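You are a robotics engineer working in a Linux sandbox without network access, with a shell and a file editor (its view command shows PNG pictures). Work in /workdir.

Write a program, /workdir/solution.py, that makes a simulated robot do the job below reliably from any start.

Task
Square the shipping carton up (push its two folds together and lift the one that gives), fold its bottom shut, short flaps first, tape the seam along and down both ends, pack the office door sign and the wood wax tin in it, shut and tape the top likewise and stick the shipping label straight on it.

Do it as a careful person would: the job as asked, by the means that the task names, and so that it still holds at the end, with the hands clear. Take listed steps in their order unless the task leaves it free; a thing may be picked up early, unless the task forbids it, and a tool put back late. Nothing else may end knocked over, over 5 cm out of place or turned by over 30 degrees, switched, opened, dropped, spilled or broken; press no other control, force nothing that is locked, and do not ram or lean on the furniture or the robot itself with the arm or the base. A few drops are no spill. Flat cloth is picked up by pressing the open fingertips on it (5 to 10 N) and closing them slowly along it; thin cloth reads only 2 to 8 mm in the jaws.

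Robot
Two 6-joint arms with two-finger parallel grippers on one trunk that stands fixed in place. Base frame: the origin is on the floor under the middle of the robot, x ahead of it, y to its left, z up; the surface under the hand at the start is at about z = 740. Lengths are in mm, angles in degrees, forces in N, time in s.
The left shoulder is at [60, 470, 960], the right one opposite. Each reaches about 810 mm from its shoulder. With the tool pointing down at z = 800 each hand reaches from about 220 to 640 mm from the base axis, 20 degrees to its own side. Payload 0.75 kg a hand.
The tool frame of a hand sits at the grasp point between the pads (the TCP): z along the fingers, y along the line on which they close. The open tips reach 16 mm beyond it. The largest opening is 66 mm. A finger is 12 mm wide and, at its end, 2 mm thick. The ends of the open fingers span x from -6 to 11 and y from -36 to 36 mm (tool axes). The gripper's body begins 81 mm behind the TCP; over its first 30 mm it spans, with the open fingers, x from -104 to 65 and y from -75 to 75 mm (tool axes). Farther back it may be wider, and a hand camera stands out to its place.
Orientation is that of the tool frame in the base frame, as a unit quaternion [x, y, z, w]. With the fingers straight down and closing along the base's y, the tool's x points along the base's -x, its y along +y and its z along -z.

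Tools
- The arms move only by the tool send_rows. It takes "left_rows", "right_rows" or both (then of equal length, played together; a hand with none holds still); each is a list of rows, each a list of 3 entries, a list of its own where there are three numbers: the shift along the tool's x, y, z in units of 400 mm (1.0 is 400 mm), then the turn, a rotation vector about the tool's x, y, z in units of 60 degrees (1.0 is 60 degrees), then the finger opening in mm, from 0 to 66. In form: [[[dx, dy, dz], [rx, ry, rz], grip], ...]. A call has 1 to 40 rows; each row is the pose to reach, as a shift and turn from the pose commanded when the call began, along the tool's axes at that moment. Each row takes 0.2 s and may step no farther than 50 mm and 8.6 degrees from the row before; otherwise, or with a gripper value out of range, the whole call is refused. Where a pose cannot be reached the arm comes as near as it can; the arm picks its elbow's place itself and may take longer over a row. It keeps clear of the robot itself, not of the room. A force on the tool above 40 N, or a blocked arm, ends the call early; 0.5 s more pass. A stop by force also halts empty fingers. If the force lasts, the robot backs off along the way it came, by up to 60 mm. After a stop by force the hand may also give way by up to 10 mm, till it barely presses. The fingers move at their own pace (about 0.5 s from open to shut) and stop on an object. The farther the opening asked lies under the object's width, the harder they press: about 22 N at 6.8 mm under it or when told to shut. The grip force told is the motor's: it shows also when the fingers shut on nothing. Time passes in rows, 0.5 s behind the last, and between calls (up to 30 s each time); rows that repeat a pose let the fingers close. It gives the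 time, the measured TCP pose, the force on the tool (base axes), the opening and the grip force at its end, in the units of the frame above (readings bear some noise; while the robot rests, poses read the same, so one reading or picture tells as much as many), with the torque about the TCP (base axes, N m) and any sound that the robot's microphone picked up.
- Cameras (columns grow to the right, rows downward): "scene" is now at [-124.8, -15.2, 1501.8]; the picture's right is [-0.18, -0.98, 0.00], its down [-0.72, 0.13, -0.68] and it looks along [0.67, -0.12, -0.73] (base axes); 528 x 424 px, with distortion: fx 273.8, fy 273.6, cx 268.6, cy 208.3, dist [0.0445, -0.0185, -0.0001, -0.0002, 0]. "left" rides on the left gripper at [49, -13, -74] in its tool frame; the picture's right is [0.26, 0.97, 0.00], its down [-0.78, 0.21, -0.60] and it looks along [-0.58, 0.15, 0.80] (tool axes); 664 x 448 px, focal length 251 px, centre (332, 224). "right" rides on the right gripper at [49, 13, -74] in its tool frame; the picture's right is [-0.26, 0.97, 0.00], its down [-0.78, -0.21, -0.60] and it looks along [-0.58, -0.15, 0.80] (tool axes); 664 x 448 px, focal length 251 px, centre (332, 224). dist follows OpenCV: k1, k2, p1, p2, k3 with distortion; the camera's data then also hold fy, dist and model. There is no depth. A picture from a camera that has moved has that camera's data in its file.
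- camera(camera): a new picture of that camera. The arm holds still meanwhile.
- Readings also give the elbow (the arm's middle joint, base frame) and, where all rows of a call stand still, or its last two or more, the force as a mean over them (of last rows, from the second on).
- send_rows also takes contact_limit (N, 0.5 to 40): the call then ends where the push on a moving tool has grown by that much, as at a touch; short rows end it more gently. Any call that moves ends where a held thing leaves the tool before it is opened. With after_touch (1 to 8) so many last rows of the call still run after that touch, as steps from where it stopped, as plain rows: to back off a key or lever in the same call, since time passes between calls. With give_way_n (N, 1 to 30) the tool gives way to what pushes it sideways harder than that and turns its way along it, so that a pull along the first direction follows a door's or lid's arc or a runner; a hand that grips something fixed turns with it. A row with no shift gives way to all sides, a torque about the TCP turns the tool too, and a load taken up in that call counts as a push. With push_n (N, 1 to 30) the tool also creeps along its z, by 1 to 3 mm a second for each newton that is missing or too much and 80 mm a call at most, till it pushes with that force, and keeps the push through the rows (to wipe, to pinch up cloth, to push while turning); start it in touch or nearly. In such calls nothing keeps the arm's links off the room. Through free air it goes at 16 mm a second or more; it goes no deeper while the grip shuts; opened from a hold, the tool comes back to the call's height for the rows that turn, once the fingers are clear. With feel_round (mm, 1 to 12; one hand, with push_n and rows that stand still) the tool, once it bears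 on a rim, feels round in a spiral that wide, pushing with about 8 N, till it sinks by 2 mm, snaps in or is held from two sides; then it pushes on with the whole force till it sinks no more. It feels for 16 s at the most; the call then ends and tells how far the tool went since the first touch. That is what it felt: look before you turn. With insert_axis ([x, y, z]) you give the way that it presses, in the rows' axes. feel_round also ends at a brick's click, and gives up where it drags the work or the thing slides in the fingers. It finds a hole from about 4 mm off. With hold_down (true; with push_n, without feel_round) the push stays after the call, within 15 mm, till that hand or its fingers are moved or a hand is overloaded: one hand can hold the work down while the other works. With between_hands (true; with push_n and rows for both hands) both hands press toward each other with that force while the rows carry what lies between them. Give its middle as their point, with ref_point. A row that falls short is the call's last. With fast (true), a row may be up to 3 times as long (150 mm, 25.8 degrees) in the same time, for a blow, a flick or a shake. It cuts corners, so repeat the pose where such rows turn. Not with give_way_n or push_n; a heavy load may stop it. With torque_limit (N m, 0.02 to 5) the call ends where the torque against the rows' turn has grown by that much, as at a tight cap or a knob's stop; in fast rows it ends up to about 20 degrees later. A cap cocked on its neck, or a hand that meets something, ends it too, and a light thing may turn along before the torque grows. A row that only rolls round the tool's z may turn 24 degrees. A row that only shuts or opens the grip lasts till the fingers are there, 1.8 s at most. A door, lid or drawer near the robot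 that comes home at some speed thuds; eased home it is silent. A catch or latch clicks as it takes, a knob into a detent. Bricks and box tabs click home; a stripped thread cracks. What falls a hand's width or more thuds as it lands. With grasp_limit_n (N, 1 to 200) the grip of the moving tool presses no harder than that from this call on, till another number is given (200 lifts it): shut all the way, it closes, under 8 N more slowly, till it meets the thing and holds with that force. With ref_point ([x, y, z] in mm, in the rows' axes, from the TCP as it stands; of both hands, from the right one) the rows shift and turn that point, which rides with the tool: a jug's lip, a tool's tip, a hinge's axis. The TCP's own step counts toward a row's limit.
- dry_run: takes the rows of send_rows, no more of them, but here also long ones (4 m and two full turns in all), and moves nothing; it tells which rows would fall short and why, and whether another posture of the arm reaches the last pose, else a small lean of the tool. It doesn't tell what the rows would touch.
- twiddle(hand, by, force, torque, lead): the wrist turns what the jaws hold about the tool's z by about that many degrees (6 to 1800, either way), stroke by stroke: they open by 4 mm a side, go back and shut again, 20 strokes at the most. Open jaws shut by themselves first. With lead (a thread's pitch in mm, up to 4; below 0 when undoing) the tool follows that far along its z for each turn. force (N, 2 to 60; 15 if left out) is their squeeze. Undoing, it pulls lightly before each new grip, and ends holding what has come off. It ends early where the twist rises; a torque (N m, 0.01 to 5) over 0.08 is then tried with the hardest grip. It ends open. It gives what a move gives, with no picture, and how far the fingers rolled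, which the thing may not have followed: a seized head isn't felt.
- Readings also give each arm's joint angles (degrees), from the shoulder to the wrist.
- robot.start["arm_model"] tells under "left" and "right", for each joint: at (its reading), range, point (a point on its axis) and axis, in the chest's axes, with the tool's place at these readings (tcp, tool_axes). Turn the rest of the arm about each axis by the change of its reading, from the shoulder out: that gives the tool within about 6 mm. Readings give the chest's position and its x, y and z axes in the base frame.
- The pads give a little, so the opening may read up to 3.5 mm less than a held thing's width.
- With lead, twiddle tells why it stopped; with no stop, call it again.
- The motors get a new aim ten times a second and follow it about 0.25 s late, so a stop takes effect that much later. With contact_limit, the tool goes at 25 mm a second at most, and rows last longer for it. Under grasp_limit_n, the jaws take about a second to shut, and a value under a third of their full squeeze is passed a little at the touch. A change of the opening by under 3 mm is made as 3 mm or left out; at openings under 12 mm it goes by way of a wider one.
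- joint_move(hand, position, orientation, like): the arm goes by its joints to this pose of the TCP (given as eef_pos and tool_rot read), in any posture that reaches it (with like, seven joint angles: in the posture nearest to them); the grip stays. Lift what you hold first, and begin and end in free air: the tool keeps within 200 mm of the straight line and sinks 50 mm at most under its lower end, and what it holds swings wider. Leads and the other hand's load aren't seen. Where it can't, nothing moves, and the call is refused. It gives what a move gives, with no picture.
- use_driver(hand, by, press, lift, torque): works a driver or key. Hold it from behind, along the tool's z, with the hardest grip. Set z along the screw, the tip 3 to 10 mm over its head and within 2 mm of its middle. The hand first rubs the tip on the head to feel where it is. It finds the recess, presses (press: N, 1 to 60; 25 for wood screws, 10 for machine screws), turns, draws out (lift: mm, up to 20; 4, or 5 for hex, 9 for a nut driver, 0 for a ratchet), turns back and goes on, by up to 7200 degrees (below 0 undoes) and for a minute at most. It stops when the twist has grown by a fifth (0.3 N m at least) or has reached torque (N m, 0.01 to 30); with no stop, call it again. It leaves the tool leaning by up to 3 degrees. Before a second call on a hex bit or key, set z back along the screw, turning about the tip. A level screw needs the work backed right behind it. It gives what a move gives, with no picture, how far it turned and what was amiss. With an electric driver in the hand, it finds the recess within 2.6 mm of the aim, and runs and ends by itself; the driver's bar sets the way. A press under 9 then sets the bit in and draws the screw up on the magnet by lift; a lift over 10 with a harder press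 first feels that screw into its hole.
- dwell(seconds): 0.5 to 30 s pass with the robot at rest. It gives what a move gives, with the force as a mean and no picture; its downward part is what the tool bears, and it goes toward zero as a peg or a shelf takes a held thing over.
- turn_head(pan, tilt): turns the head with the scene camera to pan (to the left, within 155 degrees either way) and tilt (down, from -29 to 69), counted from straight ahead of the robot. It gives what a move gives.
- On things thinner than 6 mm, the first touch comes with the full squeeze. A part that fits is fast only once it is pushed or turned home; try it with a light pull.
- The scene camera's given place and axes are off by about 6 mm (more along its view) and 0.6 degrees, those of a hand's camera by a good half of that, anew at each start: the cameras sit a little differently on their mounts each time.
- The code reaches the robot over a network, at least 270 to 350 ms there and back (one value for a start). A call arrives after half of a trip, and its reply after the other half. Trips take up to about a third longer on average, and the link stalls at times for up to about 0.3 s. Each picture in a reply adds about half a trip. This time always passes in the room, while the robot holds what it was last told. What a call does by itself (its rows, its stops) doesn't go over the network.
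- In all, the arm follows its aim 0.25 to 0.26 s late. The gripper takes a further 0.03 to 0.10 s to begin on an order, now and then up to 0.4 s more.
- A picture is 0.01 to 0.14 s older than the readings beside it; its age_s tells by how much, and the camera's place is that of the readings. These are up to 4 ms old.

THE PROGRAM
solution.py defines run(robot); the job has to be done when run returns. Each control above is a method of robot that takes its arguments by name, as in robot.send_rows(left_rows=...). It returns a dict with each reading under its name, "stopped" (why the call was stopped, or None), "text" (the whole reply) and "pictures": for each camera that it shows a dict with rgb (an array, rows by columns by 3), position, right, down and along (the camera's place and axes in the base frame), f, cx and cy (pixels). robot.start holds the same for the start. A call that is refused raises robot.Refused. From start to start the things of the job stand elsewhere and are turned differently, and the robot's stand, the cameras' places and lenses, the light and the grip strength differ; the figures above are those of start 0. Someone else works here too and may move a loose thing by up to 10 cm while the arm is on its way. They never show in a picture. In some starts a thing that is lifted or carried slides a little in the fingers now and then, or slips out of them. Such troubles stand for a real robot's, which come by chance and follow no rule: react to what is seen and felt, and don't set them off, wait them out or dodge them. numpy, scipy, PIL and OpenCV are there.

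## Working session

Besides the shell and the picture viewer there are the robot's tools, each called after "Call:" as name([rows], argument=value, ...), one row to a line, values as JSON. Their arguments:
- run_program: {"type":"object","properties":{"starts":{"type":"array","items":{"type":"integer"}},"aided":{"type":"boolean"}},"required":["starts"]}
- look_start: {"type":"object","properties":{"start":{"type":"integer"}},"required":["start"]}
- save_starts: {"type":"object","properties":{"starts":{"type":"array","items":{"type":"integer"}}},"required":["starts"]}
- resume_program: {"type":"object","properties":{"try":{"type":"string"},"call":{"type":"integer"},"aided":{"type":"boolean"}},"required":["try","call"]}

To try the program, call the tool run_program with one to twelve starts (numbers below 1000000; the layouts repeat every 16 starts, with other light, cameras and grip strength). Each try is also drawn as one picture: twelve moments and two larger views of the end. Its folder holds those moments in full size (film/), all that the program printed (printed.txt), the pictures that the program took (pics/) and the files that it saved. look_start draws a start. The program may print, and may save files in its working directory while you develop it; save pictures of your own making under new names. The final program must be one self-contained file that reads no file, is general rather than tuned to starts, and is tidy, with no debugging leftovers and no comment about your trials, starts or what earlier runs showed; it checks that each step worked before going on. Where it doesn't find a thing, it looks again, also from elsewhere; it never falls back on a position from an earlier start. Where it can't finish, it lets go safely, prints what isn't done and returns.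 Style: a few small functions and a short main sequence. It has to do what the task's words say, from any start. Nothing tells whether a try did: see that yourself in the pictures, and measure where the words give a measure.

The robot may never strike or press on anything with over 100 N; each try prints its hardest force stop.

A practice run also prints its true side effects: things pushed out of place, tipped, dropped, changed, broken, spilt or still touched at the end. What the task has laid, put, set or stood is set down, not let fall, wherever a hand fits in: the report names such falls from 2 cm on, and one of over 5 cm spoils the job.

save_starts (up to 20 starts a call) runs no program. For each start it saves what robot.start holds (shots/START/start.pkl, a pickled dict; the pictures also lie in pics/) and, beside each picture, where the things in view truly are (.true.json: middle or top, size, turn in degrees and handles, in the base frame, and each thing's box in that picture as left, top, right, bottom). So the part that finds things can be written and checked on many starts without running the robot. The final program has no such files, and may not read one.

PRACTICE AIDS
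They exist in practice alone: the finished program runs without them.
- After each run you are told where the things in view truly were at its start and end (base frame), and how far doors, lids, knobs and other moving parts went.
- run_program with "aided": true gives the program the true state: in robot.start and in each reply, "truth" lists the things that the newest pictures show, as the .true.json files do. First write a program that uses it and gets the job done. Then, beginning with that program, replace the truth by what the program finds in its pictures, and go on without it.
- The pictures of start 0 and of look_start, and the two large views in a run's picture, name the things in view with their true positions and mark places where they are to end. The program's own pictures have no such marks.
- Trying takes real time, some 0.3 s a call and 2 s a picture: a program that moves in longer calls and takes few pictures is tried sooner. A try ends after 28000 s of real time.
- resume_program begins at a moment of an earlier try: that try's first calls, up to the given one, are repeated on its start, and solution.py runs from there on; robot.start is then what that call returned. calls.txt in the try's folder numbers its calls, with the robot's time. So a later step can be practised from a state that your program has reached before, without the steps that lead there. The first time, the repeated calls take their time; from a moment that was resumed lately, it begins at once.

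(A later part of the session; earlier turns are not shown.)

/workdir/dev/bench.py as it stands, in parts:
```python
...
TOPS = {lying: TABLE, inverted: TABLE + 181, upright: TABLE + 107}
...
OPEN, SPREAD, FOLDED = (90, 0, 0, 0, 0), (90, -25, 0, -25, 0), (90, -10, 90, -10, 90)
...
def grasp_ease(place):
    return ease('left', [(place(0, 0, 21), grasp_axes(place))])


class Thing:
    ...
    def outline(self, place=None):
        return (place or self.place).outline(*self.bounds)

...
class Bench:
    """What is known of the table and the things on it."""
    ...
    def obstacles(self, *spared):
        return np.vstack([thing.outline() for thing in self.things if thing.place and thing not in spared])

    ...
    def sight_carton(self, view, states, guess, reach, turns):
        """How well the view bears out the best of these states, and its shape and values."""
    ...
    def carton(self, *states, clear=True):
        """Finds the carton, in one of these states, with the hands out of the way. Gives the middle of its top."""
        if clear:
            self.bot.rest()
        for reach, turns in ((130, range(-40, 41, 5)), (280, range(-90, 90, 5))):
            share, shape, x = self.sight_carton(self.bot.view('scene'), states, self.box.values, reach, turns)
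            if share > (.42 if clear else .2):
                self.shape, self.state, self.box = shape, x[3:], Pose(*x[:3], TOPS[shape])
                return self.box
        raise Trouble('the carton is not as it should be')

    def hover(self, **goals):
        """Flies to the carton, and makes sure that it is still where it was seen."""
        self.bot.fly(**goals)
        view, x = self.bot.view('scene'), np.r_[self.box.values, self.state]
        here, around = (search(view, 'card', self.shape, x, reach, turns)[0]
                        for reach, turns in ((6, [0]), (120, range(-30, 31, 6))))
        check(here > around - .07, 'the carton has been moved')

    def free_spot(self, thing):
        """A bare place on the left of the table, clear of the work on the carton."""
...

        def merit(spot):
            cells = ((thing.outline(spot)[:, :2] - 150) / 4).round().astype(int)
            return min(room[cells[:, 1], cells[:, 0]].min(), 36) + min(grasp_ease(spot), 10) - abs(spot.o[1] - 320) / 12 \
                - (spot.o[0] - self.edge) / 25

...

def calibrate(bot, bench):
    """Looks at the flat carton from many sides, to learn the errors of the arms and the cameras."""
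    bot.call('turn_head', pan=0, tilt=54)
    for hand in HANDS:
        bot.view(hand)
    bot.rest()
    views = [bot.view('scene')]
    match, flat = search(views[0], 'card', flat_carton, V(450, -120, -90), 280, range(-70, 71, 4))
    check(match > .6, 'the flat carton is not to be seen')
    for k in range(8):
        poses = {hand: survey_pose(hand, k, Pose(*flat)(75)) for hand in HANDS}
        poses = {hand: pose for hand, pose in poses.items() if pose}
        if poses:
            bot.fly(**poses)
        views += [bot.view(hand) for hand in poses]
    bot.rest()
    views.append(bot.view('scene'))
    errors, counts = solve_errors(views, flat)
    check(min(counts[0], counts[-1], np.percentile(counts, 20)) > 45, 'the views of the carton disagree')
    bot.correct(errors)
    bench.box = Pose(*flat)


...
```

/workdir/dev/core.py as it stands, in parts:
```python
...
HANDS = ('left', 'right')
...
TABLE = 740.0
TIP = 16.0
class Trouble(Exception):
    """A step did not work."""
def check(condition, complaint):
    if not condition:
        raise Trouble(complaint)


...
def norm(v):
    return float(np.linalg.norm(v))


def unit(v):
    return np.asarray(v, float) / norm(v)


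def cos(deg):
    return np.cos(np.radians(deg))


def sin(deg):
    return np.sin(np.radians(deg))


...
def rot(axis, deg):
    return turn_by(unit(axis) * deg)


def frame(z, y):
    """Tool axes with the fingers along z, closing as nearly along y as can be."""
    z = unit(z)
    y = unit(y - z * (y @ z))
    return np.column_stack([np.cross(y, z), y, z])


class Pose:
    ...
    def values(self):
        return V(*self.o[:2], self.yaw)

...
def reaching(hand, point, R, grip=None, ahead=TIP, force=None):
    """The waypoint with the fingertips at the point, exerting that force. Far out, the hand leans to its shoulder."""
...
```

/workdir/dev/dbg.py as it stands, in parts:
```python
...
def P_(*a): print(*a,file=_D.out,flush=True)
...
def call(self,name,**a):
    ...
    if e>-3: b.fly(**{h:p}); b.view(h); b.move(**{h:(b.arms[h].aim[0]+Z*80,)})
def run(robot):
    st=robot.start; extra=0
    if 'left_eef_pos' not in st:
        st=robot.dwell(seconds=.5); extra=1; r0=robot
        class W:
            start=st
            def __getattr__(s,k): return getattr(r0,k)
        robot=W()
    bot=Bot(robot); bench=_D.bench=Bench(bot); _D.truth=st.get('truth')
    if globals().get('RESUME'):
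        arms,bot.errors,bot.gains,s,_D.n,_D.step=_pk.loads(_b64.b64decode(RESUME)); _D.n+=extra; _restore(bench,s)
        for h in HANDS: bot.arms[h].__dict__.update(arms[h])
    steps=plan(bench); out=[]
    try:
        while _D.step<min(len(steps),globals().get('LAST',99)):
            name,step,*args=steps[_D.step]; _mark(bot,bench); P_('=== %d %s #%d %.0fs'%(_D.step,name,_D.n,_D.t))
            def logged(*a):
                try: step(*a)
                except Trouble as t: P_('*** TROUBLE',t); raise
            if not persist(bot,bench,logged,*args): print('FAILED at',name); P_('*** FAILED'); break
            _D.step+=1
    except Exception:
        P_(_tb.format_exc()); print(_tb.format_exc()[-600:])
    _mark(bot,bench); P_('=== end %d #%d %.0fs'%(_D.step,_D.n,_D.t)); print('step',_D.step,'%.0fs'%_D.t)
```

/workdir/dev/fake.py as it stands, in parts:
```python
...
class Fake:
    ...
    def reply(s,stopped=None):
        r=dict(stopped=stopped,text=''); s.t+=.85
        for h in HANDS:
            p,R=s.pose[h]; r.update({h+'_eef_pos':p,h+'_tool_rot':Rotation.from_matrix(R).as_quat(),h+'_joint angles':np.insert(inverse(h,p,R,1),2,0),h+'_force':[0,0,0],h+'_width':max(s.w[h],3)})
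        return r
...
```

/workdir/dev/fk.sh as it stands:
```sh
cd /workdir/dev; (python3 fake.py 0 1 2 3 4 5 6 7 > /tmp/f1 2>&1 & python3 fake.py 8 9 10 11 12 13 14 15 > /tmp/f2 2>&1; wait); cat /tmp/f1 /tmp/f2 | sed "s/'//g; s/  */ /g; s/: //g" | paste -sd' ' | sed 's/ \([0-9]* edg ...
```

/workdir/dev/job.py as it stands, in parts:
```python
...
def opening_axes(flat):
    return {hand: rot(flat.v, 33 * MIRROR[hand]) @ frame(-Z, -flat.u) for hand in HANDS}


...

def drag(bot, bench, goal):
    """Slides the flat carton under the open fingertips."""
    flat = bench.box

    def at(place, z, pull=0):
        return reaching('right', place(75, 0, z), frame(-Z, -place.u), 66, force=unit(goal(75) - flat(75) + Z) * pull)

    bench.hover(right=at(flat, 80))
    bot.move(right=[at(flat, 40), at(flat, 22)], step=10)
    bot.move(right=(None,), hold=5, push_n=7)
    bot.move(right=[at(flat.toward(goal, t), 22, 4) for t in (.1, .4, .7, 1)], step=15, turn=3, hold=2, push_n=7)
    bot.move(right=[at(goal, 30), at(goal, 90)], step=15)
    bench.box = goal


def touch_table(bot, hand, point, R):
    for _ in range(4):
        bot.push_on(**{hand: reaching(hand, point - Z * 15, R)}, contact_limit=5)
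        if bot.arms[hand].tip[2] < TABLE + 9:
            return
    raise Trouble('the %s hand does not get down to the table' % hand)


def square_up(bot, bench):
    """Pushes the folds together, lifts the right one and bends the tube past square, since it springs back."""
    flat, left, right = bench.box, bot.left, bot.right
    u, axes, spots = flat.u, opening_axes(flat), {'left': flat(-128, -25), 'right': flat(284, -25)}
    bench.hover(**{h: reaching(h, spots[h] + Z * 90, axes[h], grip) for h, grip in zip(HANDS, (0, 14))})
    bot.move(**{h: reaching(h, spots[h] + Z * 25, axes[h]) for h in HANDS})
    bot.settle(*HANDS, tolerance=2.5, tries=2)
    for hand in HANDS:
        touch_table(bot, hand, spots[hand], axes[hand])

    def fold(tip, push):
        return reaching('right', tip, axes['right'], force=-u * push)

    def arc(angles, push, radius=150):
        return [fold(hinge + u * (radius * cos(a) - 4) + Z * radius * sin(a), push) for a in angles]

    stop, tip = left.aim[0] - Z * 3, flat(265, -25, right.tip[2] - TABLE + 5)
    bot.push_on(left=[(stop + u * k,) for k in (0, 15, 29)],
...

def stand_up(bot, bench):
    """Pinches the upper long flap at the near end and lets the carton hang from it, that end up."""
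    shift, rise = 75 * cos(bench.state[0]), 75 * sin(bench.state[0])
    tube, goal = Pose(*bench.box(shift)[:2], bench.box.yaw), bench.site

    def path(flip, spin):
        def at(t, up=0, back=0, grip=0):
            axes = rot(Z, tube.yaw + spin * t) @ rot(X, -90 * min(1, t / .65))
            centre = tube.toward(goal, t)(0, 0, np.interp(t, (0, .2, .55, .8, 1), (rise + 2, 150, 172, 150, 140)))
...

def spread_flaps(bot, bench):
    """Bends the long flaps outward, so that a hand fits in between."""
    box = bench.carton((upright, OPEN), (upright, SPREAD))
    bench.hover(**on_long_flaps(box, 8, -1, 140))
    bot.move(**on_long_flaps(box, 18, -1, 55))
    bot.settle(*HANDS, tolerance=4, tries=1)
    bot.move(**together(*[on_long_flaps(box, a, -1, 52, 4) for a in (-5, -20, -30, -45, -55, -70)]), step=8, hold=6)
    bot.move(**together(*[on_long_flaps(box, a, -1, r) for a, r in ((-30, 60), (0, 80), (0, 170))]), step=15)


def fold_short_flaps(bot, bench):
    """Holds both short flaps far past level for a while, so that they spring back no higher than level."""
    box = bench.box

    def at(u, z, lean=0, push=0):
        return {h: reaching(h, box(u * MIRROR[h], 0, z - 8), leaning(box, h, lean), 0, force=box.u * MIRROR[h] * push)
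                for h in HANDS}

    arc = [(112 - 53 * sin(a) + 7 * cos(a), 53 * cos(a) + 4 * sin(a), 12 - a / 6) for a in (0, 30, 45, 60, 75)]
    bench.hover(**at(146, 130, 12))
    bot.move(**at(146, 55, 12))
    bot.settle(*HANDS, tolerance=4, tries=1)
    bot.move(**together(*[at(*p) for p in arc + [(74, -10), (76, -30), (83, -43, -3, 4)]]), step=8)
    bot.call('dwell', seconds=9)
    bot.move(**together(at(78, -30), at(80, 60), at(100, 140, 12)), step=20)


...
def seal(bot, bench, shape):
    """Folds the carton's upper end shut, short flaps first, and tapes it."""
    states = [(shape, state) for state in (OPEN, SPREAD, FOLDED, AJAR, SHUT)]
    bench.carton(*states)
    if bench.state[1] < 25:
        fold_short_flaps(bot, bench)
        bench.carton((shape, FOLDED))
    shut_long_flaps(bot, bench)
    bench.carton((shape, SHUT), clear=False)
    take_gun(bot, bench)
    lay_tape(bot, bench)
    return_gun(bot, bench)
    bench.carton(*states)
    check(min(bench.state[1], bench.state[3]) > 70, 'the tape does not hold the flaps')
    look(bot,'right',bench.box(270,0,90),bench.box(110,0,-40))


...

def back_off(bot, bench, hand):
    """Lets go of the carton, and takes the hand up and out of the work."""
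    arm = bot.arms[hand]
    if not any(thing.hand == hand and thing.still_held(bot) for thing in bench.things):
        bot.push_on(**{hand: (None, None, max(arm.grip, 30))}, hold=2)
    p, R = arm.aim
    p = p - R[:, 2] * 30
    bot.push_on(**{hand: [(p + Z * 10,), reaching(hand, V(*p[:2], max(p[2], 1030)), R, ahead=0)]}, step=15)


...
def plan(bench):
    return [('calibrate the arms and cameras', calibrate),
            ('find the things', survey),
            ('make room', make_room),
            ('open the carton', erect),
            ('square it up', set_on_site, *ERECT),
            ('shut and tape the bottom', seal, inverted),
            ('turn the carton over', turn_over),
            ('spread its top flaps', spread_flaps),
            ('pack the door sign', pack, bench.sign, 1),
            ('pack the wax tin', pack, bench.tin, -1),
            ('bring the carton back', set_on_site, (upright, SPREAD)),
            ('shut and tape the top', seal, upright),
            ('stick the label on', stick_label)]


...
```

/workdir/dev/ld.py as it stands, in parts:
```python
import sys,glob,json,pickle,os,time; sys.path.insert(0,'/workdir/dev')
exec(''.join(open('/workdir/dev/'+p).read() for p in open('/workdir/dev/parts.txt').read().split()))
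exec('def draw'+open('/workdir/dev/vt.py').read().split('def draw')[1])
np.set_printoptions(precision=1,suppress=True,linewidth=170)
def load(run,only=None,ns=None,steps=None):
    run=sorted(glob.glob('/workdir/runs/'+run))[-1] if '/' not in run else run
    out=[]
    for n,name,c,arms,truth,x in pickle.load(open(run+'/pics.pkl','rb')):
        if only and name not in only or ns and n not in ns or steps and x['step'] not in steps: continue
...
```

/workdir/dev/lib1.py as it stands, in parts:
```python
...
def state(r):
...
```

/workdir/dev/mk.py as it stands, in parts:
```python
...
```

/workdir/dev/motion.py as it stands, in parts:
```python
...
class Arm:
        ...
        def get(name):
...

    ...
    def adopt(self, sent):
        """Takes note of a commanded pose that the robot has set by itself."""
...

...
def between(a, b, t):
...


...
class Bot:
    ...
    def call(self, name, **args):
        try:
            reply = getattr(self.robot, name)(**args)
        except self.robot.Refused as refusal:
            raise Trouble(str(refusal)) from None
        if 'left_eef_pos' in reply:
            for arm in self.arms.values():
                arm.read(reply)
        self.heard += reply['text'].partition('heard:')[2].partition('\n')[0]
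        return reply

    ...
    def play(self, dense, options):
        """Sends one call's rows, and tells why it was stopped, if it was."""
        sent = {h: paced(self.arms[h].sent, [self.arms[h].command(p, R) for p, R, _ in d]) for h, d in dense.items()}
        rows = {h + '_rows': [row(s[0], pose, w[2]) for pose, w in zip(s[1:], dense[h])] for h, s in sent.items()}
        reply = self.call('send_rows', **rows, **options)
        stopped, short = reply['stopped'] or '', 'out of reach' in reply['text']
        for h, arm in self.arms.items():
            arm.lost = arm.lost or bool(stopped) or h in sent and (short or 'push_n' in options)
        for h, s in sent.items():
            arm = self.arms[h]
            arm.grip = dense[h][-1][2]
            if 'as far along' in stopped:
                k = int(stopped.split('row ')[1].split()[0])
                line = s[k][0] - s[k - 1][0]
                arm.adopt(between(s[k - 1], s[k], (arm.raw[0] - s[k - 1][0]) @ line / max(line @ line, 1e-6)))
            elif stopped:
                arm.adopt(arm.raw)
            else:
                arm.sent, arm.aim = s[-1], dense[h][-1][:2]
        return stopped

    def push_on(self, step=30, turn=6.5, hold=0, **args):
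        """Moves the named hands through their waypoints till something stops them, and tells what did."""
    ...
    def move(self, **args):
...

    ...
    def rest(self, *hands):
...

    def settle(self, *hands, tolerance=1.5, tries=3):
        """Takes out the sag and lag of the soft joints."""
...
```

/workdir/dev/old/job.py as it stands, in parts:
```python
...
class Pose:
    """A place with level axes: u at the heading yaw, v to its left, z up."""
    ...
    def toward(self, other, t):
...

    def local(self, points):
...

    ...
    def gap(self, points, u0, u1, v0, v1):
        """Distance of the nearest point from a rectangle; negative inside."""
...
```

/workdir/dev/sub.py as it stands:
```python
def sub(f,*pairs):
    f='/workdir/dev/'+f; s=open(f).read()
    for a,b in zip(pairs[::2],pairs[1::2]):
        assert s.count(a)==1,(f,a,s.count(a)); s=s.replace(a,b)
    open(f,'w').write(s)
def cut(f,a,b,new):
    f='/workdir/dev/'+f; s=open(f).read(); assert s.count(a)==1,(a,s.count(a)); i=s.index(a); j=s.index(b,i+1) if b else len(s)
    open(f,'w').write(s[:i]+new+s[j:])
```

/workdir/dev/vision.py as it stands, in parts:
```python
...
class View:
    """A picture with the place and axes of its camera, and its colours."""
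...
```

View /tmp/m.png

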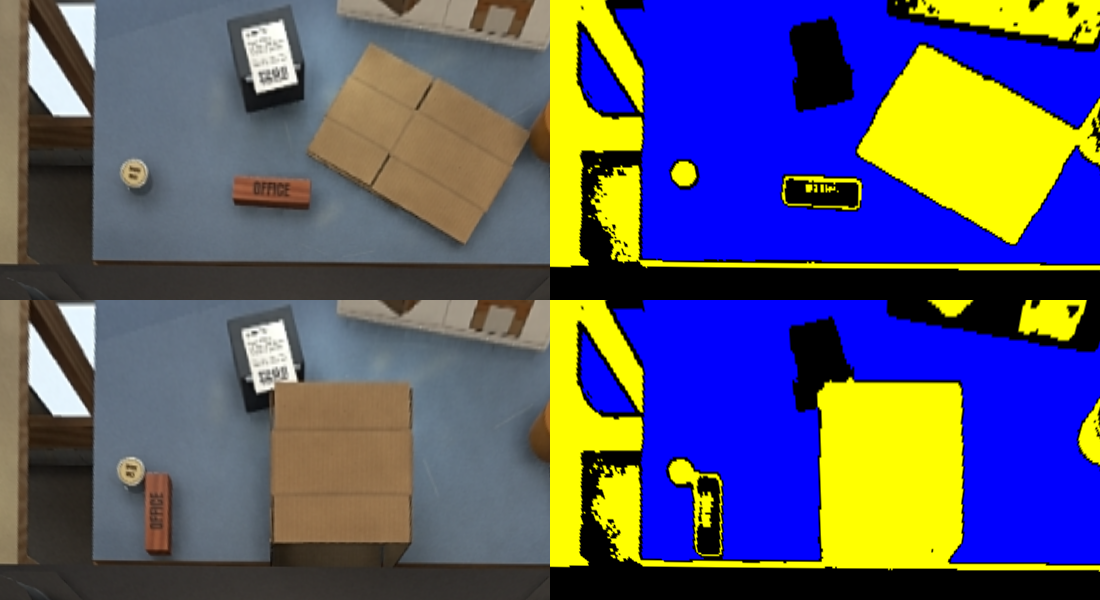

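```bash
cd /workdir/dev; cat > e.py <<'E'
from sub import sub,cut
sub('motion.py',
"""        self.heard += reply['text']""",
"""        if reply.get('stopped'):
            for arm in self.arms.values():
                if arm.hand + '_rows' not in args:
                    arm.adopt(arm.raw)
                arm.lost = True
        self.heard += reply['text']""",
"""        for h, arm in self.arms.items():
            arm.lost = arm.lost or bool(stopped) or h in sent and (short or 'push_n' in options)
        for h, s in sent.items():
            arm = self.arms[h]
            arm.grip = dense[h][-1][2]
""",
"""        for h, s in sent.items():
            arm = self.arms[h]
            arm.grip, arm.lost = dense[h][-1][2], arm.lost or short or 'push_n' in options
""")
cut('bench.py',"        if clear:\n            self.bot.rest()","    def hover",
'''        if clear:
            self.bot.rest()
        view = self.bot.view('scene')
        best = self.sight_carton(view, states, self.box.values, 130, range(-40, 41, 5))
        if clear and best[0] < .75:
            wide = self.sight_carton(view, states, self.box.values, 280, range(-90, 90, 5))
            best = max(best, wide, key=lambda option: option[0])
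        share, shape, x = best
        check(share > (.55 if clear else .3), 'the carton is not as it should be')
        self.shape, self.state, self.box = shape, x[3:], Pose(*x[:3], TOPS[shape])
        return self.box

''')
cut('bench.py',"        def merit(spot):\n            cells","def calibrate",
'''        def clearance(spot):
            cells = ((thing.outline(spot)[:, :2] - 150) / 4).round().astype(int)
            return min(room[cells[:, 1], cells[:, 0]].min(), spot.gap(self.obstacles(thing), *thing.bounds), 36)

        def merit(spot):
            return clearance(spot) + min(grasp_ease(spot), 10) - abs(spot.o[1] - 330) / 10 - (spot.o[0] - self.edge) / 12

        spot = max((Pose(x, y, 0) for x in range(int(self.edge) + 50, 620, 10) for y in range(280, 430, 10)), key=merit)
        check(clearance(spot) > 12, 'there is no room for the %s' % thing.name)
        return spot


''')
cut('job.py',"def drag(","def stand_up",
'''def drag(bot, bench, goal):
    """Slides the flat carton under the open fingertips. It only turns on the way, so a short way takes a detour."""
    flat = bench.box
    detour = X * np.clip(2 * abs(goal.yaw - flat.yaw) - norm(goal(75) - flat(75)) / 2, 0, 40)
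    places = [flat.toward(goal, t) for t in np.linspace(0, 1, 9)]
    points = [place(75) + detour * (1 - abs(k - 4) / 4) for k, place in enumerate(places)]

    def at(k, z, pull=0):
        force = unit(points[k] - points[k - 1] + Z) * pull
        return reaching('right', points[k] + Z * z, frame(-Z, -places[k].u), 66, force=force)

    bench.hover(right=at(0, 110))
    bot.move(right=at(0, 35), step=15)
    bot.settle('right', tolerance=3, tries=2)
    bot.move(right=at(0, 16), step=10)
    bot.move(right=(None,), hold=7, push_n=19)
    bot.move(right=[at(k, 16, 9) for k in range(1, 9)] + [at(8, 16)], step=12, turn=3, hold=2, push_n=19)
    bot.move(right=[at(8, 30), at(8, 90)], step=15)
    bench.box = goal


def touch_table(bot, hand, point, R):
    for _ in range(4):
        bot.push_on(**{hand: reaching(hand, point - Z * 15, R)}, contact_limit=5)
        if bot.arms[hand].tip[2] < point[2] + 9:
            return
    raise Trouble('the %s hand does not get down to the table' % hand)


def square_up(bot, bench):
    """Pushes the folds together, lifts the right one and bends the tube past square, since it springs back."""
    flat, left, right = bench.box, bot.left, bot.right
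    u, axes = flat.u, opening_axes(flat)
    wider = axes['right'][:, 1] * 10
    spots = {'left': flat(-128, -25), 'right': flat(284, -25) + wider}
    bench.hover(**{h: reaching(h, spots[h] + Z * 90, axes[h], grip) for h, grip in zip(HANDS, (0, 34))})
    bot.move(**{h: reaching(h, spots[h] + Z * 25, axes[h]) for h in HANDS})
    bot.settle(*HANDS, tolerance=2.5, tries=2)
    for hand in HANDS:
        touch_table(bot, hand, spots[hand], axes[hand])

    def fold(tip, push, wide=True):
        return reaching('right', tip + wider * wide, axes['right'], 14 + 20 * wide, force=-u * push)

    def arc(angles, push, radius=150):
        return [fold(hinge + u * (radius * cos(a) - 4) + Z * radius * sin(a), push, a < 40) for a in angles]

    stop, tip = left.aim[0] - Z * 3, flat(265, -25, (right.tip - wider)[2] - TABLE + 5)
    bot.push_on(left=[(stop + u * k,) for k in (0, 15, 29)],
                right=[fold(tip + u * 19, 0), fold(tip, 0), fold(tip, 14)], step=5)
    hinge = right.tip - wider - u * 150 - Z * 5
    bot.push_on(right=arc([12], 13), step=3)
    bot.push_on(right=arc([15], 10) + arc([20], 8) + arc([25], 7), step=6)
    bot.push_on(left=reaching('left', stop + u * 22 + axes['left'][:, 2] * TIP + Z * 3, rot(flat.v, -12) @ axes['left']),
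                right=arc((35, 45, 55, 65), 5), step=8)
    bot.push_on(right=arc((75, 82, 89), 2, 148), step=6)
    bot.push_on(right=(None,), hold=6, push_n=12, insert_axis=list(right.sent[1].T @ -Z))
    p = left.aim[0]
    bot.push_on(left=[(p - u * 20 + Z * 6,), (p - u * 70 + Z * 60,), (p - u * 200 + Z * 220,)], step=12)
    bot.push_on(right=arc(range(93, 130, 3), 2, 147), step=8, hold=8)
    bot.push_on(right=arc(range(120, 84, -5), 0), step=10)
    bot.push_on(right=(right.aim[0] - right.aim[1][:, 2] * 40, None, 24), step=6)
    bot.push_on(right=(right.aim[0] + Z * 60,))


''')
sub('job.py',
'''def spread_flaps(bot, bench):
    """Bends the long flaps outward, so that a hand fits in between."""
    box = bench.carton((upright, OPEN), (upright, SPREAD))
''','''def spread_flaps(bot, bench, shape):
    """Bends the long flaps outward, so that a hand fits in between."""
    box = bench.carton((shape, OPEN), (shape, SPREAD))
''',
"""    if bench.state[1] < 25:
        fold_short_flaps(bot, bench)
""","""    if bench.state[1] < 25:
        if max(bench.state[1], bench.state[3]) > -12:
            spread_flaps(bot, bench, shape)
            bench.carton((shape, SPREAD))
        fold_short_flaps(bot, bench)
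""",
"('spread its top flaps', spread_flaps),","('spread its top flaps', spread_flaps, upright),",
"""    bot.call('dwell', seconds=9)
""","""    bot.call('dwell', seconds=9)
    P_('   depth', [box.local(arm.tip) for arm in bot.arms.values()])
""")
sub('job.py',"    for _ in range(4):\n        try:\n            step(bot","    for _ in range(TRIES):\n        try:\n            step(bot",
"def back_off","TRIES = 4\n\n\ndef back_off")
sub('dbg.py',"def run(robot):\n","def run(robot):\n    global TRIES; TRIES=globals().get('DEVTRIES',2)\n")
E
python3 e.py; cat > t1.py <<'E'
from ld import *
import pickle
DB=json.load(open('layouts.json'))
class B: pass
for s in range(16):
    st=pickle.load(open('/workdir/shots/%d/start.pkl'%s,'rb'))
    v=View(st['pictures']['scene'],'scene',None,np.zeros(6))
    bot=B(); bot.view=lambda n:v; b=Bench(bot); b.edge,L=DB[s]
    for t,x in zip(b.things,L): t.place=Pose(*x)
    o=[]
    for t in sorted((b.sign,b.tin),key=lambda t:-t.place.o[1]):
        if t.outline()[:,1].min()<245:
            try: p=b.free_spot(t); o.append((t.name,p.values,round(p.gap(b.obstacles(t),*t.bounds)),round(grasp_ease(p)))); t.place=p
            except Trouble as e: o.append(str(e))
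    print(s,b.edge,o)
E
python3 t1.py | sed 's/array//g'
```

```text
0 236.0 [('wax tin', ([306., 330.,   0.]), 167, 4), ('door sign', ([446., 330.,   0.]), 38, 15)]
1 244.0 [('door sign', ([354., 420.,   0.]), 228, 1), ('wax tin', ([314., 330.,   0.]), 40, 5)]
2 226.0 [('wax tin', ([296., 330.,   0.]), 169, 4), ('door sign', ([436., 330.,   0.]), 38, 14)]
3 274.0 [('door sign', ([394., 330.,   0.]), 66, 10), ('wax tin', ([534., 330.,   0.]), 38, 25)]
4 236.0 [('wax tin', ([306., 330.,   0.]), 154, 4), ('door sign', ([446., 330.,   0.]), 38, 15)]
5 272.0 [('wax tin', ([332., 310.,   0.]), 180, 8), ('door sign', ([452., 340.,   0.]), 18, 15)]
6 320.0 [('wax tin', ([390., 290.,   0.]), 111, 13), ('door sign', ([530., 300.,   0.]), 38, 27)]
7 234.0 [('wax tin', ([304., 330.,   0.]), 197, 4), ('door sign', ([444., 330.,   0.]), 38, 15)]
8 288.0 [('wax tin', ([348., 330.,   0.]), 129, 7), ('door sign', ([488., 360.,   0.]), 38, 18)]
9 226.0 [('wax tin', ([296., 330.,   0.]), 203, 4), ('door sign', ([436., 330.,   0.]), 38, 14)]
10 298.0 [('door sign', ([408., 330.,   0.]), 135, 12), ('wax tin', ([548., 330.,   0.]), 38, 27)]
11 230.0 [('door sign', ([370., 400.,   0.]), 37, 3)]
12 232.0 [('wax tin', ([302., 330.,   0.]), 158, 4), ('door sign', ([442., 330.,   0.]), 38, 15)]
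13 328.0 [('wax tin', ([398., 330.,   0.]), 196, 11), ('door sign', ([538., 360.,   0.]), 38, 24)]
14 222.0 [('door sign', ([332., 300.,   0.]), 184, 9), ('wax tin', ([472., 300.,   0.]), 38, 20)]
15 224.0 [('wax tin', ([294., 330.,   0.]), 174, 4), ('door sign', ([434., 330.,   0.]), 38, 14)]
```

```bash
cd /workdir/dev; sed -i "s/'sight_grip=lambda/&/" fake.py; sh fk.sh 2>&1 | cut -c1-260 | head -20; python3 mk.py 13
```

```text
0 edge 236.0  drag [ 501. -161.5 -120. ] -> [320. -30. -90.] -77 23  depth [array([-88.5, -5.7, -52.9]), array([ 96.1, -1.1, -50.7])]  depth [array([-89.1, -5.3, -53.7]), array([ 95.6, -0.9, -50.6])]  (0, -1) 8.692219255287348  969s set_down:l=3(straight@757)
1 edge 244.0  drag [ 394.9 -138.6 -87. ] -> [350. -20. -95.] -43 24  depth [array([-88.5, -5.7, -52.9]), array([ 96.1, -1.1, -50.7])]  depth [array([-89.1, -5.3, -53.7]), array([ 95.6, -0.9, -50.6])]  (0, -1) 12.0  962s set_down:l=3(straight@757)
2 edge 226.0  drag [ 355.5 -152.4 -75. ] -> [ 340. -200. -100.] -44 -0  depth [array([-88.5, -5.7, -52.9]), array([ 96.1, -1.1, -50.7])]  depth [array([-89.1, -5.3, -53.7]), array([ 95.6, -0.9, -50.6])]  (0, -1) 12.0  977s set_down:l=3(straight@757)
3 edge 274.0  drag [ 494.4 -210. -81. ] -> [ 410. -160. -105.] -27 19  depth [array([-88.3, -5.7, -52.9]), array([ 96.4, -1.2, -50.6])]  depth [array([-89. , -5.3, -53.7]), array([ 95.9, -1.1, -50.6])]  (0, -1) 12.0  972s pick_up:l=4(q1+@761) set_down:l=3(stra
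4 edge 236.0  drag [ 395.9 -148.9 -86. ] -> [320. -50. -90.] -46 21  depth [array([-88.5, -5.7, -52.9]), array([ 96.1, -1.1, -50.7])]  depth [array([-89.1, -5.3, -53.7]), array([ 95.6, -0.9, -50.6])]  (0, -1) 12.0  965s set_down:l=3(straight@757)
5 edge 272.0  drag [ 499.2 -171.4 -79. ] -> [370. -60. -80.] -50 34  depth [array([-88.3, -5.7, -52.9]), array([ 96.3, -1.2, -50.6])]  depth [array([-89. , -5.3, -53.7]), array([ 95.8, -1.1, -50.6])]  (0, -1) 12.0  973s set_down:l=3(straight@757)
6 edge 320.0  drag [ 546.8 -247.9 -108. ] -> [ 400. -180. -90.] -118 34  depth [array([-87.5, -5.3, -53. ]), array([ 97.9, -2.2, -50.5])]  depth [array([-88.1, -5.1, -53.7]), array([ 97.6, -2. , -50.4])]  (15, -1) 10.5  975s pick_up:l=4(q1+@760) set_down:l=3(s
7 edge 234.0  drag [ 387.9 -161.6 -87. ] -> [340. -70. -85.] -46 23  depth [array([-88.5, -5.7, -52.9]), array([ 96.1, -1.1, -50.7])]  depth [array([-89.1, -5.3, -53.7]), array([ 95.6, -0.9, -50.6])]  (0, -1) 12.0  963s set_down:l=3(straight@757)
8 edge 288.0  drag [400.8 -87.1 -72. ] -> [380. -80. -95.] -44 23  depth [array([-88. , -5.6, -52.9]), array([ 96.8, -1.5, -50.6])]  depth [array([-88.7, -5.2, -53.7]), array([ 96.4, -1.3, -50.5])]  (15, -1) 10.5  963s set_down:l=3(straight@757) seal:r=1(strai
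9 edge 226.0  drag [416. -99.8 -73. ] -> [ 330. -100. -95.] -37 11  depth [array([-88.5, -5.7, -52.9]), array([ 96.1, -1.1, -50.7])]  depth [array([-89.1, -5.3, -53.7]), array([ 95.6, -0.9, -50.6])]  (0, -1) 12.0  962s set_down:l=3(straight@757) take_gun:r=2(s
10 edge 298.0  drag [ 501.5 -148.7 -128. ] -> [ 420. -180. -100.] -103 27  depth [array([-87.8, -5.5, -52.9]), array([ 97.2, -1.7, -50.5])]  depth [array([-88.5, -5.2, -53.7]), array([ 96.8, -1.5, -50.5])]  (15, -1) 10.5  973s set_down:l=3(straight@758) spread
11 edge 230.0  drag [456.2 -56.4 -79. ] -> [330. -20. -90.] -46 27  depth [array([-88.5, -5.7, -52.9]), array([ 96.1, -1.1, -50.7])]  depth [array([-89.1, -5.3, -53.7]), array([ 95.6, -0.9, -50.6])]  (0, -1) 12.0  940s 
12 edge 232.0  drag [ 420. -105. -90.] -> [320. -40. -90.] -43 16  depth [array([-88.5, -5.7, -52.9]), array([ 96.1, -1.1, -50.7])]  depth [array([-89.1, -5.3, -53.7]), array([ 95.6, -0.9, -50.6])]  (0, -1) 12.0  960s set_down:l=3(straight@758)
13 edge 328.0  drag [ 469.5 -146.4 -75. ] -> [440. -60. -75.] -40 36  depth [array([-87.4, -5.2, -53. ]), array([ 98.2, -2.4, -50.4])]  depth [array([-88. , -5. , -53.7]), array([ 97.8, -2.2, -50.3])]  (0, -1) 12.0  981s set_down:l=3(straight@757) spread_flaps
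14 edge 222.0  drag [ 492.8 -235.1 -103. ] -> [ 310. -140. -90.] -52 13  depth [array([-88.5, -5.7, -52.9]), array([ 96.1, -1.1, -50.7])]  depth [array([-89.1, -5.3, -53.7]), array([ 95.6, -0.9, -50.6])]  (0, -1) 12.0  967s set_down:l=3(straight@758)
15 edge 224.0  drag [ 343.3 -142.2 -80. ] -> [ 320. -100. -85.] -37 5  depth [array([-88.5, -5.7, -52.9]), array([ 96.1, -1.1, -50.7])]  depth [array([-89.1, -5.3, -53.7]), array([ 95.6, -0.9, -50.6])]  (0, -1) 12.0  961s set_down:l=3(straight@757)
```

Call:
run_program(starts=[0,8,13,15], aided=true)

```text
start 0: the program ran to its end; ended at 668 s after 286 calls; force stops 1, the hardest at 48 N; side effects: order box back is still touched; order box back bottom is still touched; order gun is still touched; picture: runs/067_start0/film.png
truly, at the start (base frame, mm): office door sign middle [359.0, 60.0, 752.0], turned -93.0 degrees; shipping carton inside top [462.0, -139.0, 818.0], turned -120.0 degrees; wood wax tin middle [353.0, 209.0, 753.0], turned -148.0 degrees; shipping label middle [562.0, 62.0, 815.0], turned -76.0 degrees; shipping carton back bottom flap middle [349.0, -246.0, 751.0], turned to 0.0 degrees (shut 90.0, open 0.0); shipping carton back wall middle [425.0, -291.0, 751.0], turned to 178.0 degrees (shut 90.0, open 0.0); shipping carton front bottom flap middle [424.0, -117.0, 742.0], turned to 0.0 degrees (shut 90.0, open 0.0); shipping carton left bottom flap middle [445.0, -88.0, 748.0], turned to 0.0 degrees (shut 90.0, open 0.0); shipping carton back top flap middle [502.0, -336.0, 751.0], turned to 0.0 degrees (shut 90.0, open 0.0); shipping carton left wall middle [519.0, -131.0, 748.0], turned to 2.0 degrees (shut 90.0, open 0.0); label feeder middle [587.0, 68.0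, 777.0], turned -76.0 degrees; shipping carton front top flap middle [578.0, -206.0, 742.0], turned to 0.0 degrees (shut 90.0, open 0.0); shipping carton left top flap middle [592.0, -174.0, 748.0], turned to 0.0 degrees (shut 90.0, open 0.0); red tape gun middle [443.0, -514.0, 769.0], turned 5.0 degrees; leaflet middle [779.0, -286.0, 873.0], turned -99.0 degrees
truly, at the end (base frame, mm): shipping carton middle [303.0, -205.0, 946.0], turned 111.0 degrees; office door sign middle [442.0, 336.0, 752.0], turned 1.0 degrees; shipping carton inside top [231.0, -226.0, 899.0], turned 111.0 degrees; wood wax tin middle [293.0, 336.0, 753.0], turned -105.0 degrees; shipping label middle [562.0, 62.0, 815.0], turned -76.0 degrees; red tape gun middle [432.0, -508.0, 782.0], turned 8.0 degrees; shipping carton right top flap middle [294.0, -71.0, 854.0], turned to -0.1 degrees (shut 90.0, open 0.0); shipping carton right wall middle [226.0, -103.0, 894.0], turned to 87.4 degrees (shut 90.0, open 0.0); shipping carton front top flap middle [374.0, -171.0, 904.0], turned to 1.5 degrees (shut 90.0, open 0.0); shipping carton left wall middle [305.0, -310.0, 864.0], turned to 87.4 degrees (shut 90.0, open 0.0); shipping carton right bottom flap middle [203.0, -155.0, 908.0], turned to 94.2 degrees (shut 90.0, open 0.0); shipping carton left top flap middle [373.0, -278.0, 825.0], turned to 0.2 degrees (shut 90.0, open 0.0); shipping carton left bottom flap middle [256.0, -291.0, 892.0], turned to 92.2 degrees (shut 90.0, open 0.0); shipping carton front bottom flap middle [232.0, -238.0, 986.0], turned to 1.9 degrees (shut 90.0, open 0.0); shipping carton back top flap middle [299.0, -174.0, 772.0], turned to 2.0 degrees (shut 90.0, open 0.0); shipping carton back wall middle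 [228.0, -208.0, 812.0], turned to 92.6 degrees (shut 90.0, open 0.0)
truly, parts that move: shipping carton back bottom flap turns from 90 (shut) to 0 (open) degrees: 0 at the start, -63.1 to 0 on the way, -24.6 at the end; shipping carton back wall turns from 90 (shut) to 0 (open) degrees: 178 at the start, 45 to 178 on the way, 92.6 at the end; shipping carton front bottom flap turns from 90 (shut) to 0 (open) degrees: 0 at the start, -24.9 to 14.5 on the way, 1.9 at the end; shipping carton left bottom flap turns from 90 (shut) to 0 (open) degrees: 0 at the start, -0.6 to 153.5 on the way, 92.2 at the end; shipping carton back top flap turns from 90 (shut) to 0 (open) degrees: 0 at the start, -1.1 to 10 on the way, 2 at the end; shipping carton left wall turns from 90 (shut) to 0 (open) degrees: 2 at the start, 2 to 135 on the way, 87.4 at the end; shipping carton front top flap turns from 90 (shut) to 0 (open) degrees: 0 at the start, -0.6 to 7.7 on the way, 1.5 at the end; shipping carton left top flap turns from 90 (shut) to 0 (open) degrees: 0 at the start, -0.7 to 0.2 on the way, 0.2 at the end
Trouble: stopped in row 5 (right hand): the force on the tool passed its limit at 48 N (the readings are from after the stop); the commanded pose is now the measured one
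On the way out: it found no way there; nothing moved
Trouble: it found no way there; nothing moved
On the way out: it found no way there; nothing moved
FAILED at shut and tape the bottom
step 5 668s

start 8: the program ran to its end; ended at 640 s after 261 calls; force stops 0; side effects: order gun is still touched; picture: runs/067_start8/film.png
truly, at the start (base frame, mm): shipping carton middle [401.0, -87.0, 742.0], turned -72.0 degrees; office door sign middle [406.0, 142.0, 752.0], turned -7.0 degrees; shipping carton inside top [358.0, -101.0, 818.0], turned -72.0 degrees; wood wax tin middle [423.0, 258.0, 753.0], turned -49.0 degrees; shipping label middle [599.0, 179.0, 815.0], turned -117.0 degrees; shipping carton left bottom flap middle [309.0, -80.0, 748.0], turned to 0.0 degrees (shut 90.0, open 0.0); shipping carton front bottom flap middle [316.0, -115.0, 742.0], turned to 0.0 degrees (shut 90.0, open 0.0); shipping carton left wall middle [390.0, -54.0, 748.0], turned to 2.0 degrees (shut 90.0, open 0.0); shipping carton left top flap middle [470.0, -27.0, 748.0], turned to 0.0 degrees (shut 90.0, open 0.0); shipping carton back bottom flap middle [363.0, -257.0, 751.0], turned to 0.0 degrees (shut 90.0, open 0.0); shipping carton front top flap middle [485.0, -59.0, 742.0], turned to 0.0 degrees (shut 90.0, open 0.0); shipping carton back wall middle [448.0, -229.0, 751.0], turned to 178.0 degrees (shut 90.0, open 0.0); label feeder middle [622.0, 167.0, 777.0], turned -117.0 degrees; shipping carton back top flap middle [532.0, -202.0, 751.0], turned to 0.0 degrees (shut 90.0, open 0.0)
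truly, at the end (base frame, mm): shipping carton middle [310.0, 70.0, 866.0], turned 179.0 degrees; office door sign middle [508.0, 333.0, 752.0], turned 0.0 degrees; shipping carton inside top [309.0, -7.0, 911.0], turned 179.0 degrees; wood wax tin middle [344.0, 333.0, 753.0], turned -18.0 degrees; shipping label middle [599.0, 179.0, 815.0], turned -117.0 degrees; red tape gun middle [517.0, -456.0, 818.0], turned -4.0 degrees; shipping carton back wall middle [311.0, -84.0, 866.0], turned to 89.1 degrees (shut 90.0, open 0.0); shipping carton back top flap middle [311.0, -84.0, 778.0], turned to -0.1 degrees (shut 90.0, open 0.0); shipping carton back bottom flap middle [311.0, -95.0, 954.0], turned to -17.4 degrees (shut 90.0, open 0.0); shipping carton front bottom flap middle [310.0, 42.0, 943.0], turned to 47.0 degrees (shut 90.0, open 0.0); clipboard middle [845.0, -590.0, 749.0], turned -2.0 degrees
truly, parts that move: shipping carton left bottom flap turns from 90 (shut) to 0 (open) degrees: 0 at the start, -1.1 to 152.2 on the way, 91.3 at the end; shipping carton front bottom flap turns from 90 (shut) to 0 (open) degrees: 0 at the start, -25.1 to 90.3 on the way, 47 at the end; shipping carton left wall turns from 90 (shut) to 0 (open) degrees: 2 at the start, 2 to 135 on the way, 90.9 at the end; shipping carton left top flap turns from 90 (shut) to 0 (open) degrees: 0 at the start, 0 to 0 on the way, 0 at the end; shipping carton back bottom flap turns from 90 (shut) to 0 (open) degrees: 0 at the start, -63.5 to 33 on the way, -17.4 at the end; shipping carton front top flap turns from 90 (shut) to 0 (open) degrees: 0 at the start, -0.4 to 1.6 on the way, 0.6 at the end; shipping carton back wall turns from 90 (shut) to 0 (open) degrees: 178 at the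 start, 45 to 178 on the way, 89.1 at the end; shipping carton back top flap turns from 90 (shut) to 0 (open) degrees: 0 at the start, -1.2 to 2.8 on the way, -0.1 at the end
Trouble: stopped in row 5 (right hand): the arm was blocked; the commanded pose is now the measured one
On the way out: the tape gun is not to be seen in the hand
Trouble: the carton is not as it should be
On the way out: the tape gun is not to be seen in the hand
FAILED at shut and tape the bottom
step 5 639s

start 13: the program ran to its end; ended at 522 s after 221 calls; force stops 2, the hardest at 44 N; side effects: none; picture: runs/067_start13/film.png
truly, at the start (base frame, mm): shipping carton middle [469.0, -147.0, 742.0], turned -75.0 degrees; office door sign middle [474.0, 88.0, 752.0], turned 19.0 degrees; shipping carton inside top [426.0, -158.0, 818.0], turned -75.0 degrees; wood wax tin middle [444.0, 184.0, 753.0], turned 113.0 degrees; shipping label middle [640.0, 133.0, 815.0], turned -108.0 degrees; shipping carton left bottom flap middle [378.0, -135.0, 748.0], turned to 0.0 degrees (shut 90.0, open 0.0); shipping carton front bottom flap middle [383.0, -170.0, 742.0], turned to 0.0 degrees (shut 90.0, open 0.0); shipping carton left wall middle [460.0, -113.0, 748.0], turned to 2.0 degrees (shut 90.0, open 0.0); shipping carton back bottom flap middle [421.0, -315.0, 751.0], turned to 0.0 degrees (shut 90.0, open 0.0); shipping carton left top flap middle [542.0, -92.0, 748.0], turned to 0.0 degrees (shut 90.0, open 0.0); shipping carton front top flap middle [555.0, -125.0, 742.0], turned to 0.0 degrees (shut 90.0, open 0.0); shipping carton back wall middle [507.0, -292.0, 751.0], turned to 178.0 degrees (shut 90.0, open 0.0); shipping carton back top flap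 middle [593.0, -270.0, 751.0], turned to 0.0 degrees (shut 90.0, open 0.0)
truly, at the end (base frame, mm): shipping carton middle [486.0, 4.0, 866.0], turned 116.0 degrees; office door sign middle [556.0, 331.0, 752.0], turned 0.0 degrees; shipping carton inside top [417.0, -30.0, 911.0], turned 116.0 degrees; wood wax tin middle [397.0, 329.0, 753.0], turned 150.0 degrees; shipping label middle [640.0, 133.0, 815.0], turned -108.0 degrees; shipping carton right bottom flap middle [368.0, 64.0, 943.0], turned to 38.3 degrees (shut 90.0, open 0.0); shipping carton right wall middle [362.0, 87.0, 866.0], turned to 76.6 degrees (shut 90.0, open 0.0)
truly, parts that move: shipping carton left bottom flap turns from 90 (shut) to 0 (open) degrees: 0 at the start, -3.3 to 23.7 on the way, 10.1 at the end; shipping carton front bottom flap turns from 90 (shut) to 0 (open) degrees: 0 at the start, -29.4 to 1 on the way, -13.3 at the end; shipping carton left wall turns from 90 (shut) to 0 (open) degrees: 2 at the start, 2 to 135 on the way, 76.6 at the end; shipping carton back bottom flap turns from 90 (shut) to 0 (open) degrees: 0 at the start, -71.2 to 4.1 on the way, -37.8 at the end; shipping carton left top flap turns from 90 (shut) to 0 (open) degrees: 0 at the start, -0.5 to 0 on the way, -0.5 at the end; shipping carton front top flap turns from 90 (shut) to 0 (open) degrees: 0 at the start, 0 to 11.5 on the way, 1.3 at the end; shipping carton back wall turns from 90 (shut) to 0 (open) degrees: 178 at the start, 45 to 178 on the way, 103.4 at the end; shipping carton back top flap turns from 90 (shut) to 0 (open) degrees: 0 at the start, -2.9 to 3.3 on the way, 0.2 at the end
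Trouble: the door sign was missed
Trouble: stopped in row 22 (left hand): the force on the tool passed its limit at 44 N (the readings are from after the stop); the commanded pose is now the measured one
Trouble: stopped in row 22 (left hand): the force on the tool passed its limit at 43 N (the readings are from after the stop); the commanded pose is now the measured one
FAILED at shut and tape the bottom
step 5 522s

start 15: the program ran to its end; ended at 1116 s after 451 calls; force stops 10, the hardest at 46 N; side effects: none; picture: runs/067_start15/film.png
truly, at the start (base frame, mm): shipping carton middle [342.0, -142.0, 742.0], turned -80.0 degrees; office door sign middle [339.0, 63.0, 752.0], turned -7.0 degrees; shipping carton inside top [299.0, -150.0, 818.0], turned -80.0 degrees; wood wax tin middle [290.0, 171.0, 753.0], turned -168.0 degrees; shipping label middle [505.0, 130.0, 815.0], turned -102.0 degrees; shipping carton left wall middle [336.0, -108.0, 748.0], turned to 2.0 degrees (shut 90.0, open 0.0); shipping carton front top flap middle [430.0, -127.0, 742.0], turned to 0.0 degrees (shut 90.0, open 0.0); shipping carton left top flap middle [420.0, -93.0, 748.0], turned to 0.0 degrees (shut 90.0, open 0.0); shipping carton back wall middle [368.0, -290.0, 751.0], turned to 178.0 degrees (shut 90.0, open 0.0); shipping carton back top flap middle [456.0, -275.0, 751.0], turned to 0.0 degrees (shut 90.0, open 0.0); shipping carton front bottom flap middle [255.0, -158.0, 742.0], turned to 0.0 degrees (shut 90.0, open 0.0); shipping carton left bottom flap middle [253.0, -122.0, 748.0], turned to 0.0 degrees (shut 90.0, open 0.0); shipping carton back bottom flap middle [281.0, -305.0, 751.0], turned to 0.0 degrees (shut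 90.0, open 0.0); label feeder middle [531.0, 125.0, 777.0], turned -102.0 degrees; leaflet middle [730.0, -264.0, 873.0], turned -83.0 degrees
truly, at the end (base frame, mm): shipping carton middle [295.0, 163.0, 866.0], turned -173.0 degrees; office door sign middle [465.0, 326.0, 752.0], turned 0.0 degrees; shipping carton inside top [304.0, 86.0, 911.0], turned -173.0 degrees; wood wax tin middle [292.0, 328.0, 753.0], turned -100.0 degrees; shipping label middle [505.0, 130.0, 815.0], turned -102.0 degrees; shipping carton front bottom flap middle [298.0, 135.0, 943.0], turned to 46.9 degrees (shut 90.0, open 0.0); red tape gun middle [386.0, -631.0, 769.0], turned 16.0 degrees; shipping carton right bottom flap middle [227.0, 76.0, 914.0], turned to 89.6 degrees (shut 90.0, open 0.0); shipping carton left bottom flap middle [373.0, 96.0, 911.0], turned to 93.3 degrees (shut 90.0, open 0.0); shipping carton right wall middle [189.0, 73.0, 866.0], turned to 87.4 degrees (shut 90.0, open 0.0); shipping carton left wall middle [412.0, 99.0, 866.0], turned to 87.4 degrees (shut 90.0, open 0.0); shipping carton back bottom flap middle [306.0, 11.0, 955.0], turned to 3.1 degrees (shut 90.0, open 0.0)
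truly, parts that move: shipping carton left wall turns from 90 (shut) to 0 (open) degrees: 2 at the start, 2 to 135 on the way, 87.4 at the end; shipping carton front top flap turns from 90 (shut) to 0 (open) degrees: 0 at the start, 0 to 2.1 on the way, 1.4 at the end; shipping carton left top flap turns from 90 (shut) to 0 (open) degrees: 0 at the start, -1.2 to 0.3 on the way, -0.2 at the end; shipping carton back wall turns from 90 (shut) to 0 (open) degrees: 178 at the start, 45 to 178 on the way, 92.6 at the end; shipping carton back top flap turns from 90 (shut) to 0 (open) degrees: 0 at the start, -1.4 to 4.4 on the way, 0.9 at the end; shipping carton front bottom flap turns from 90 (shut) to 0 (open) degrees: 0 at the start, -25.1 to 81.5 on the way, 46.9 at the end; shipping carton left bottom flap turns from 90 (shut) to 0 (open) degrees: 0 at the start, -1.2 to 155.9 on the way, 93.3 at the end; shipping carton back bottom flap turns from 90 (shut) to 0 (open) degrees: 0 at the start, -61.1 to 22.2 on the way, 3.1 at the end
Trouble: the carton does not stand up
Trouble: stopped in row 15 (left hand): the force on the tool passed its limit at 46 N (the readings are from after the stop); the commanded pose is now the measured one
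Trouble: the carton has been moved
FAILED at spread its top flaps
step 7 1116s
```

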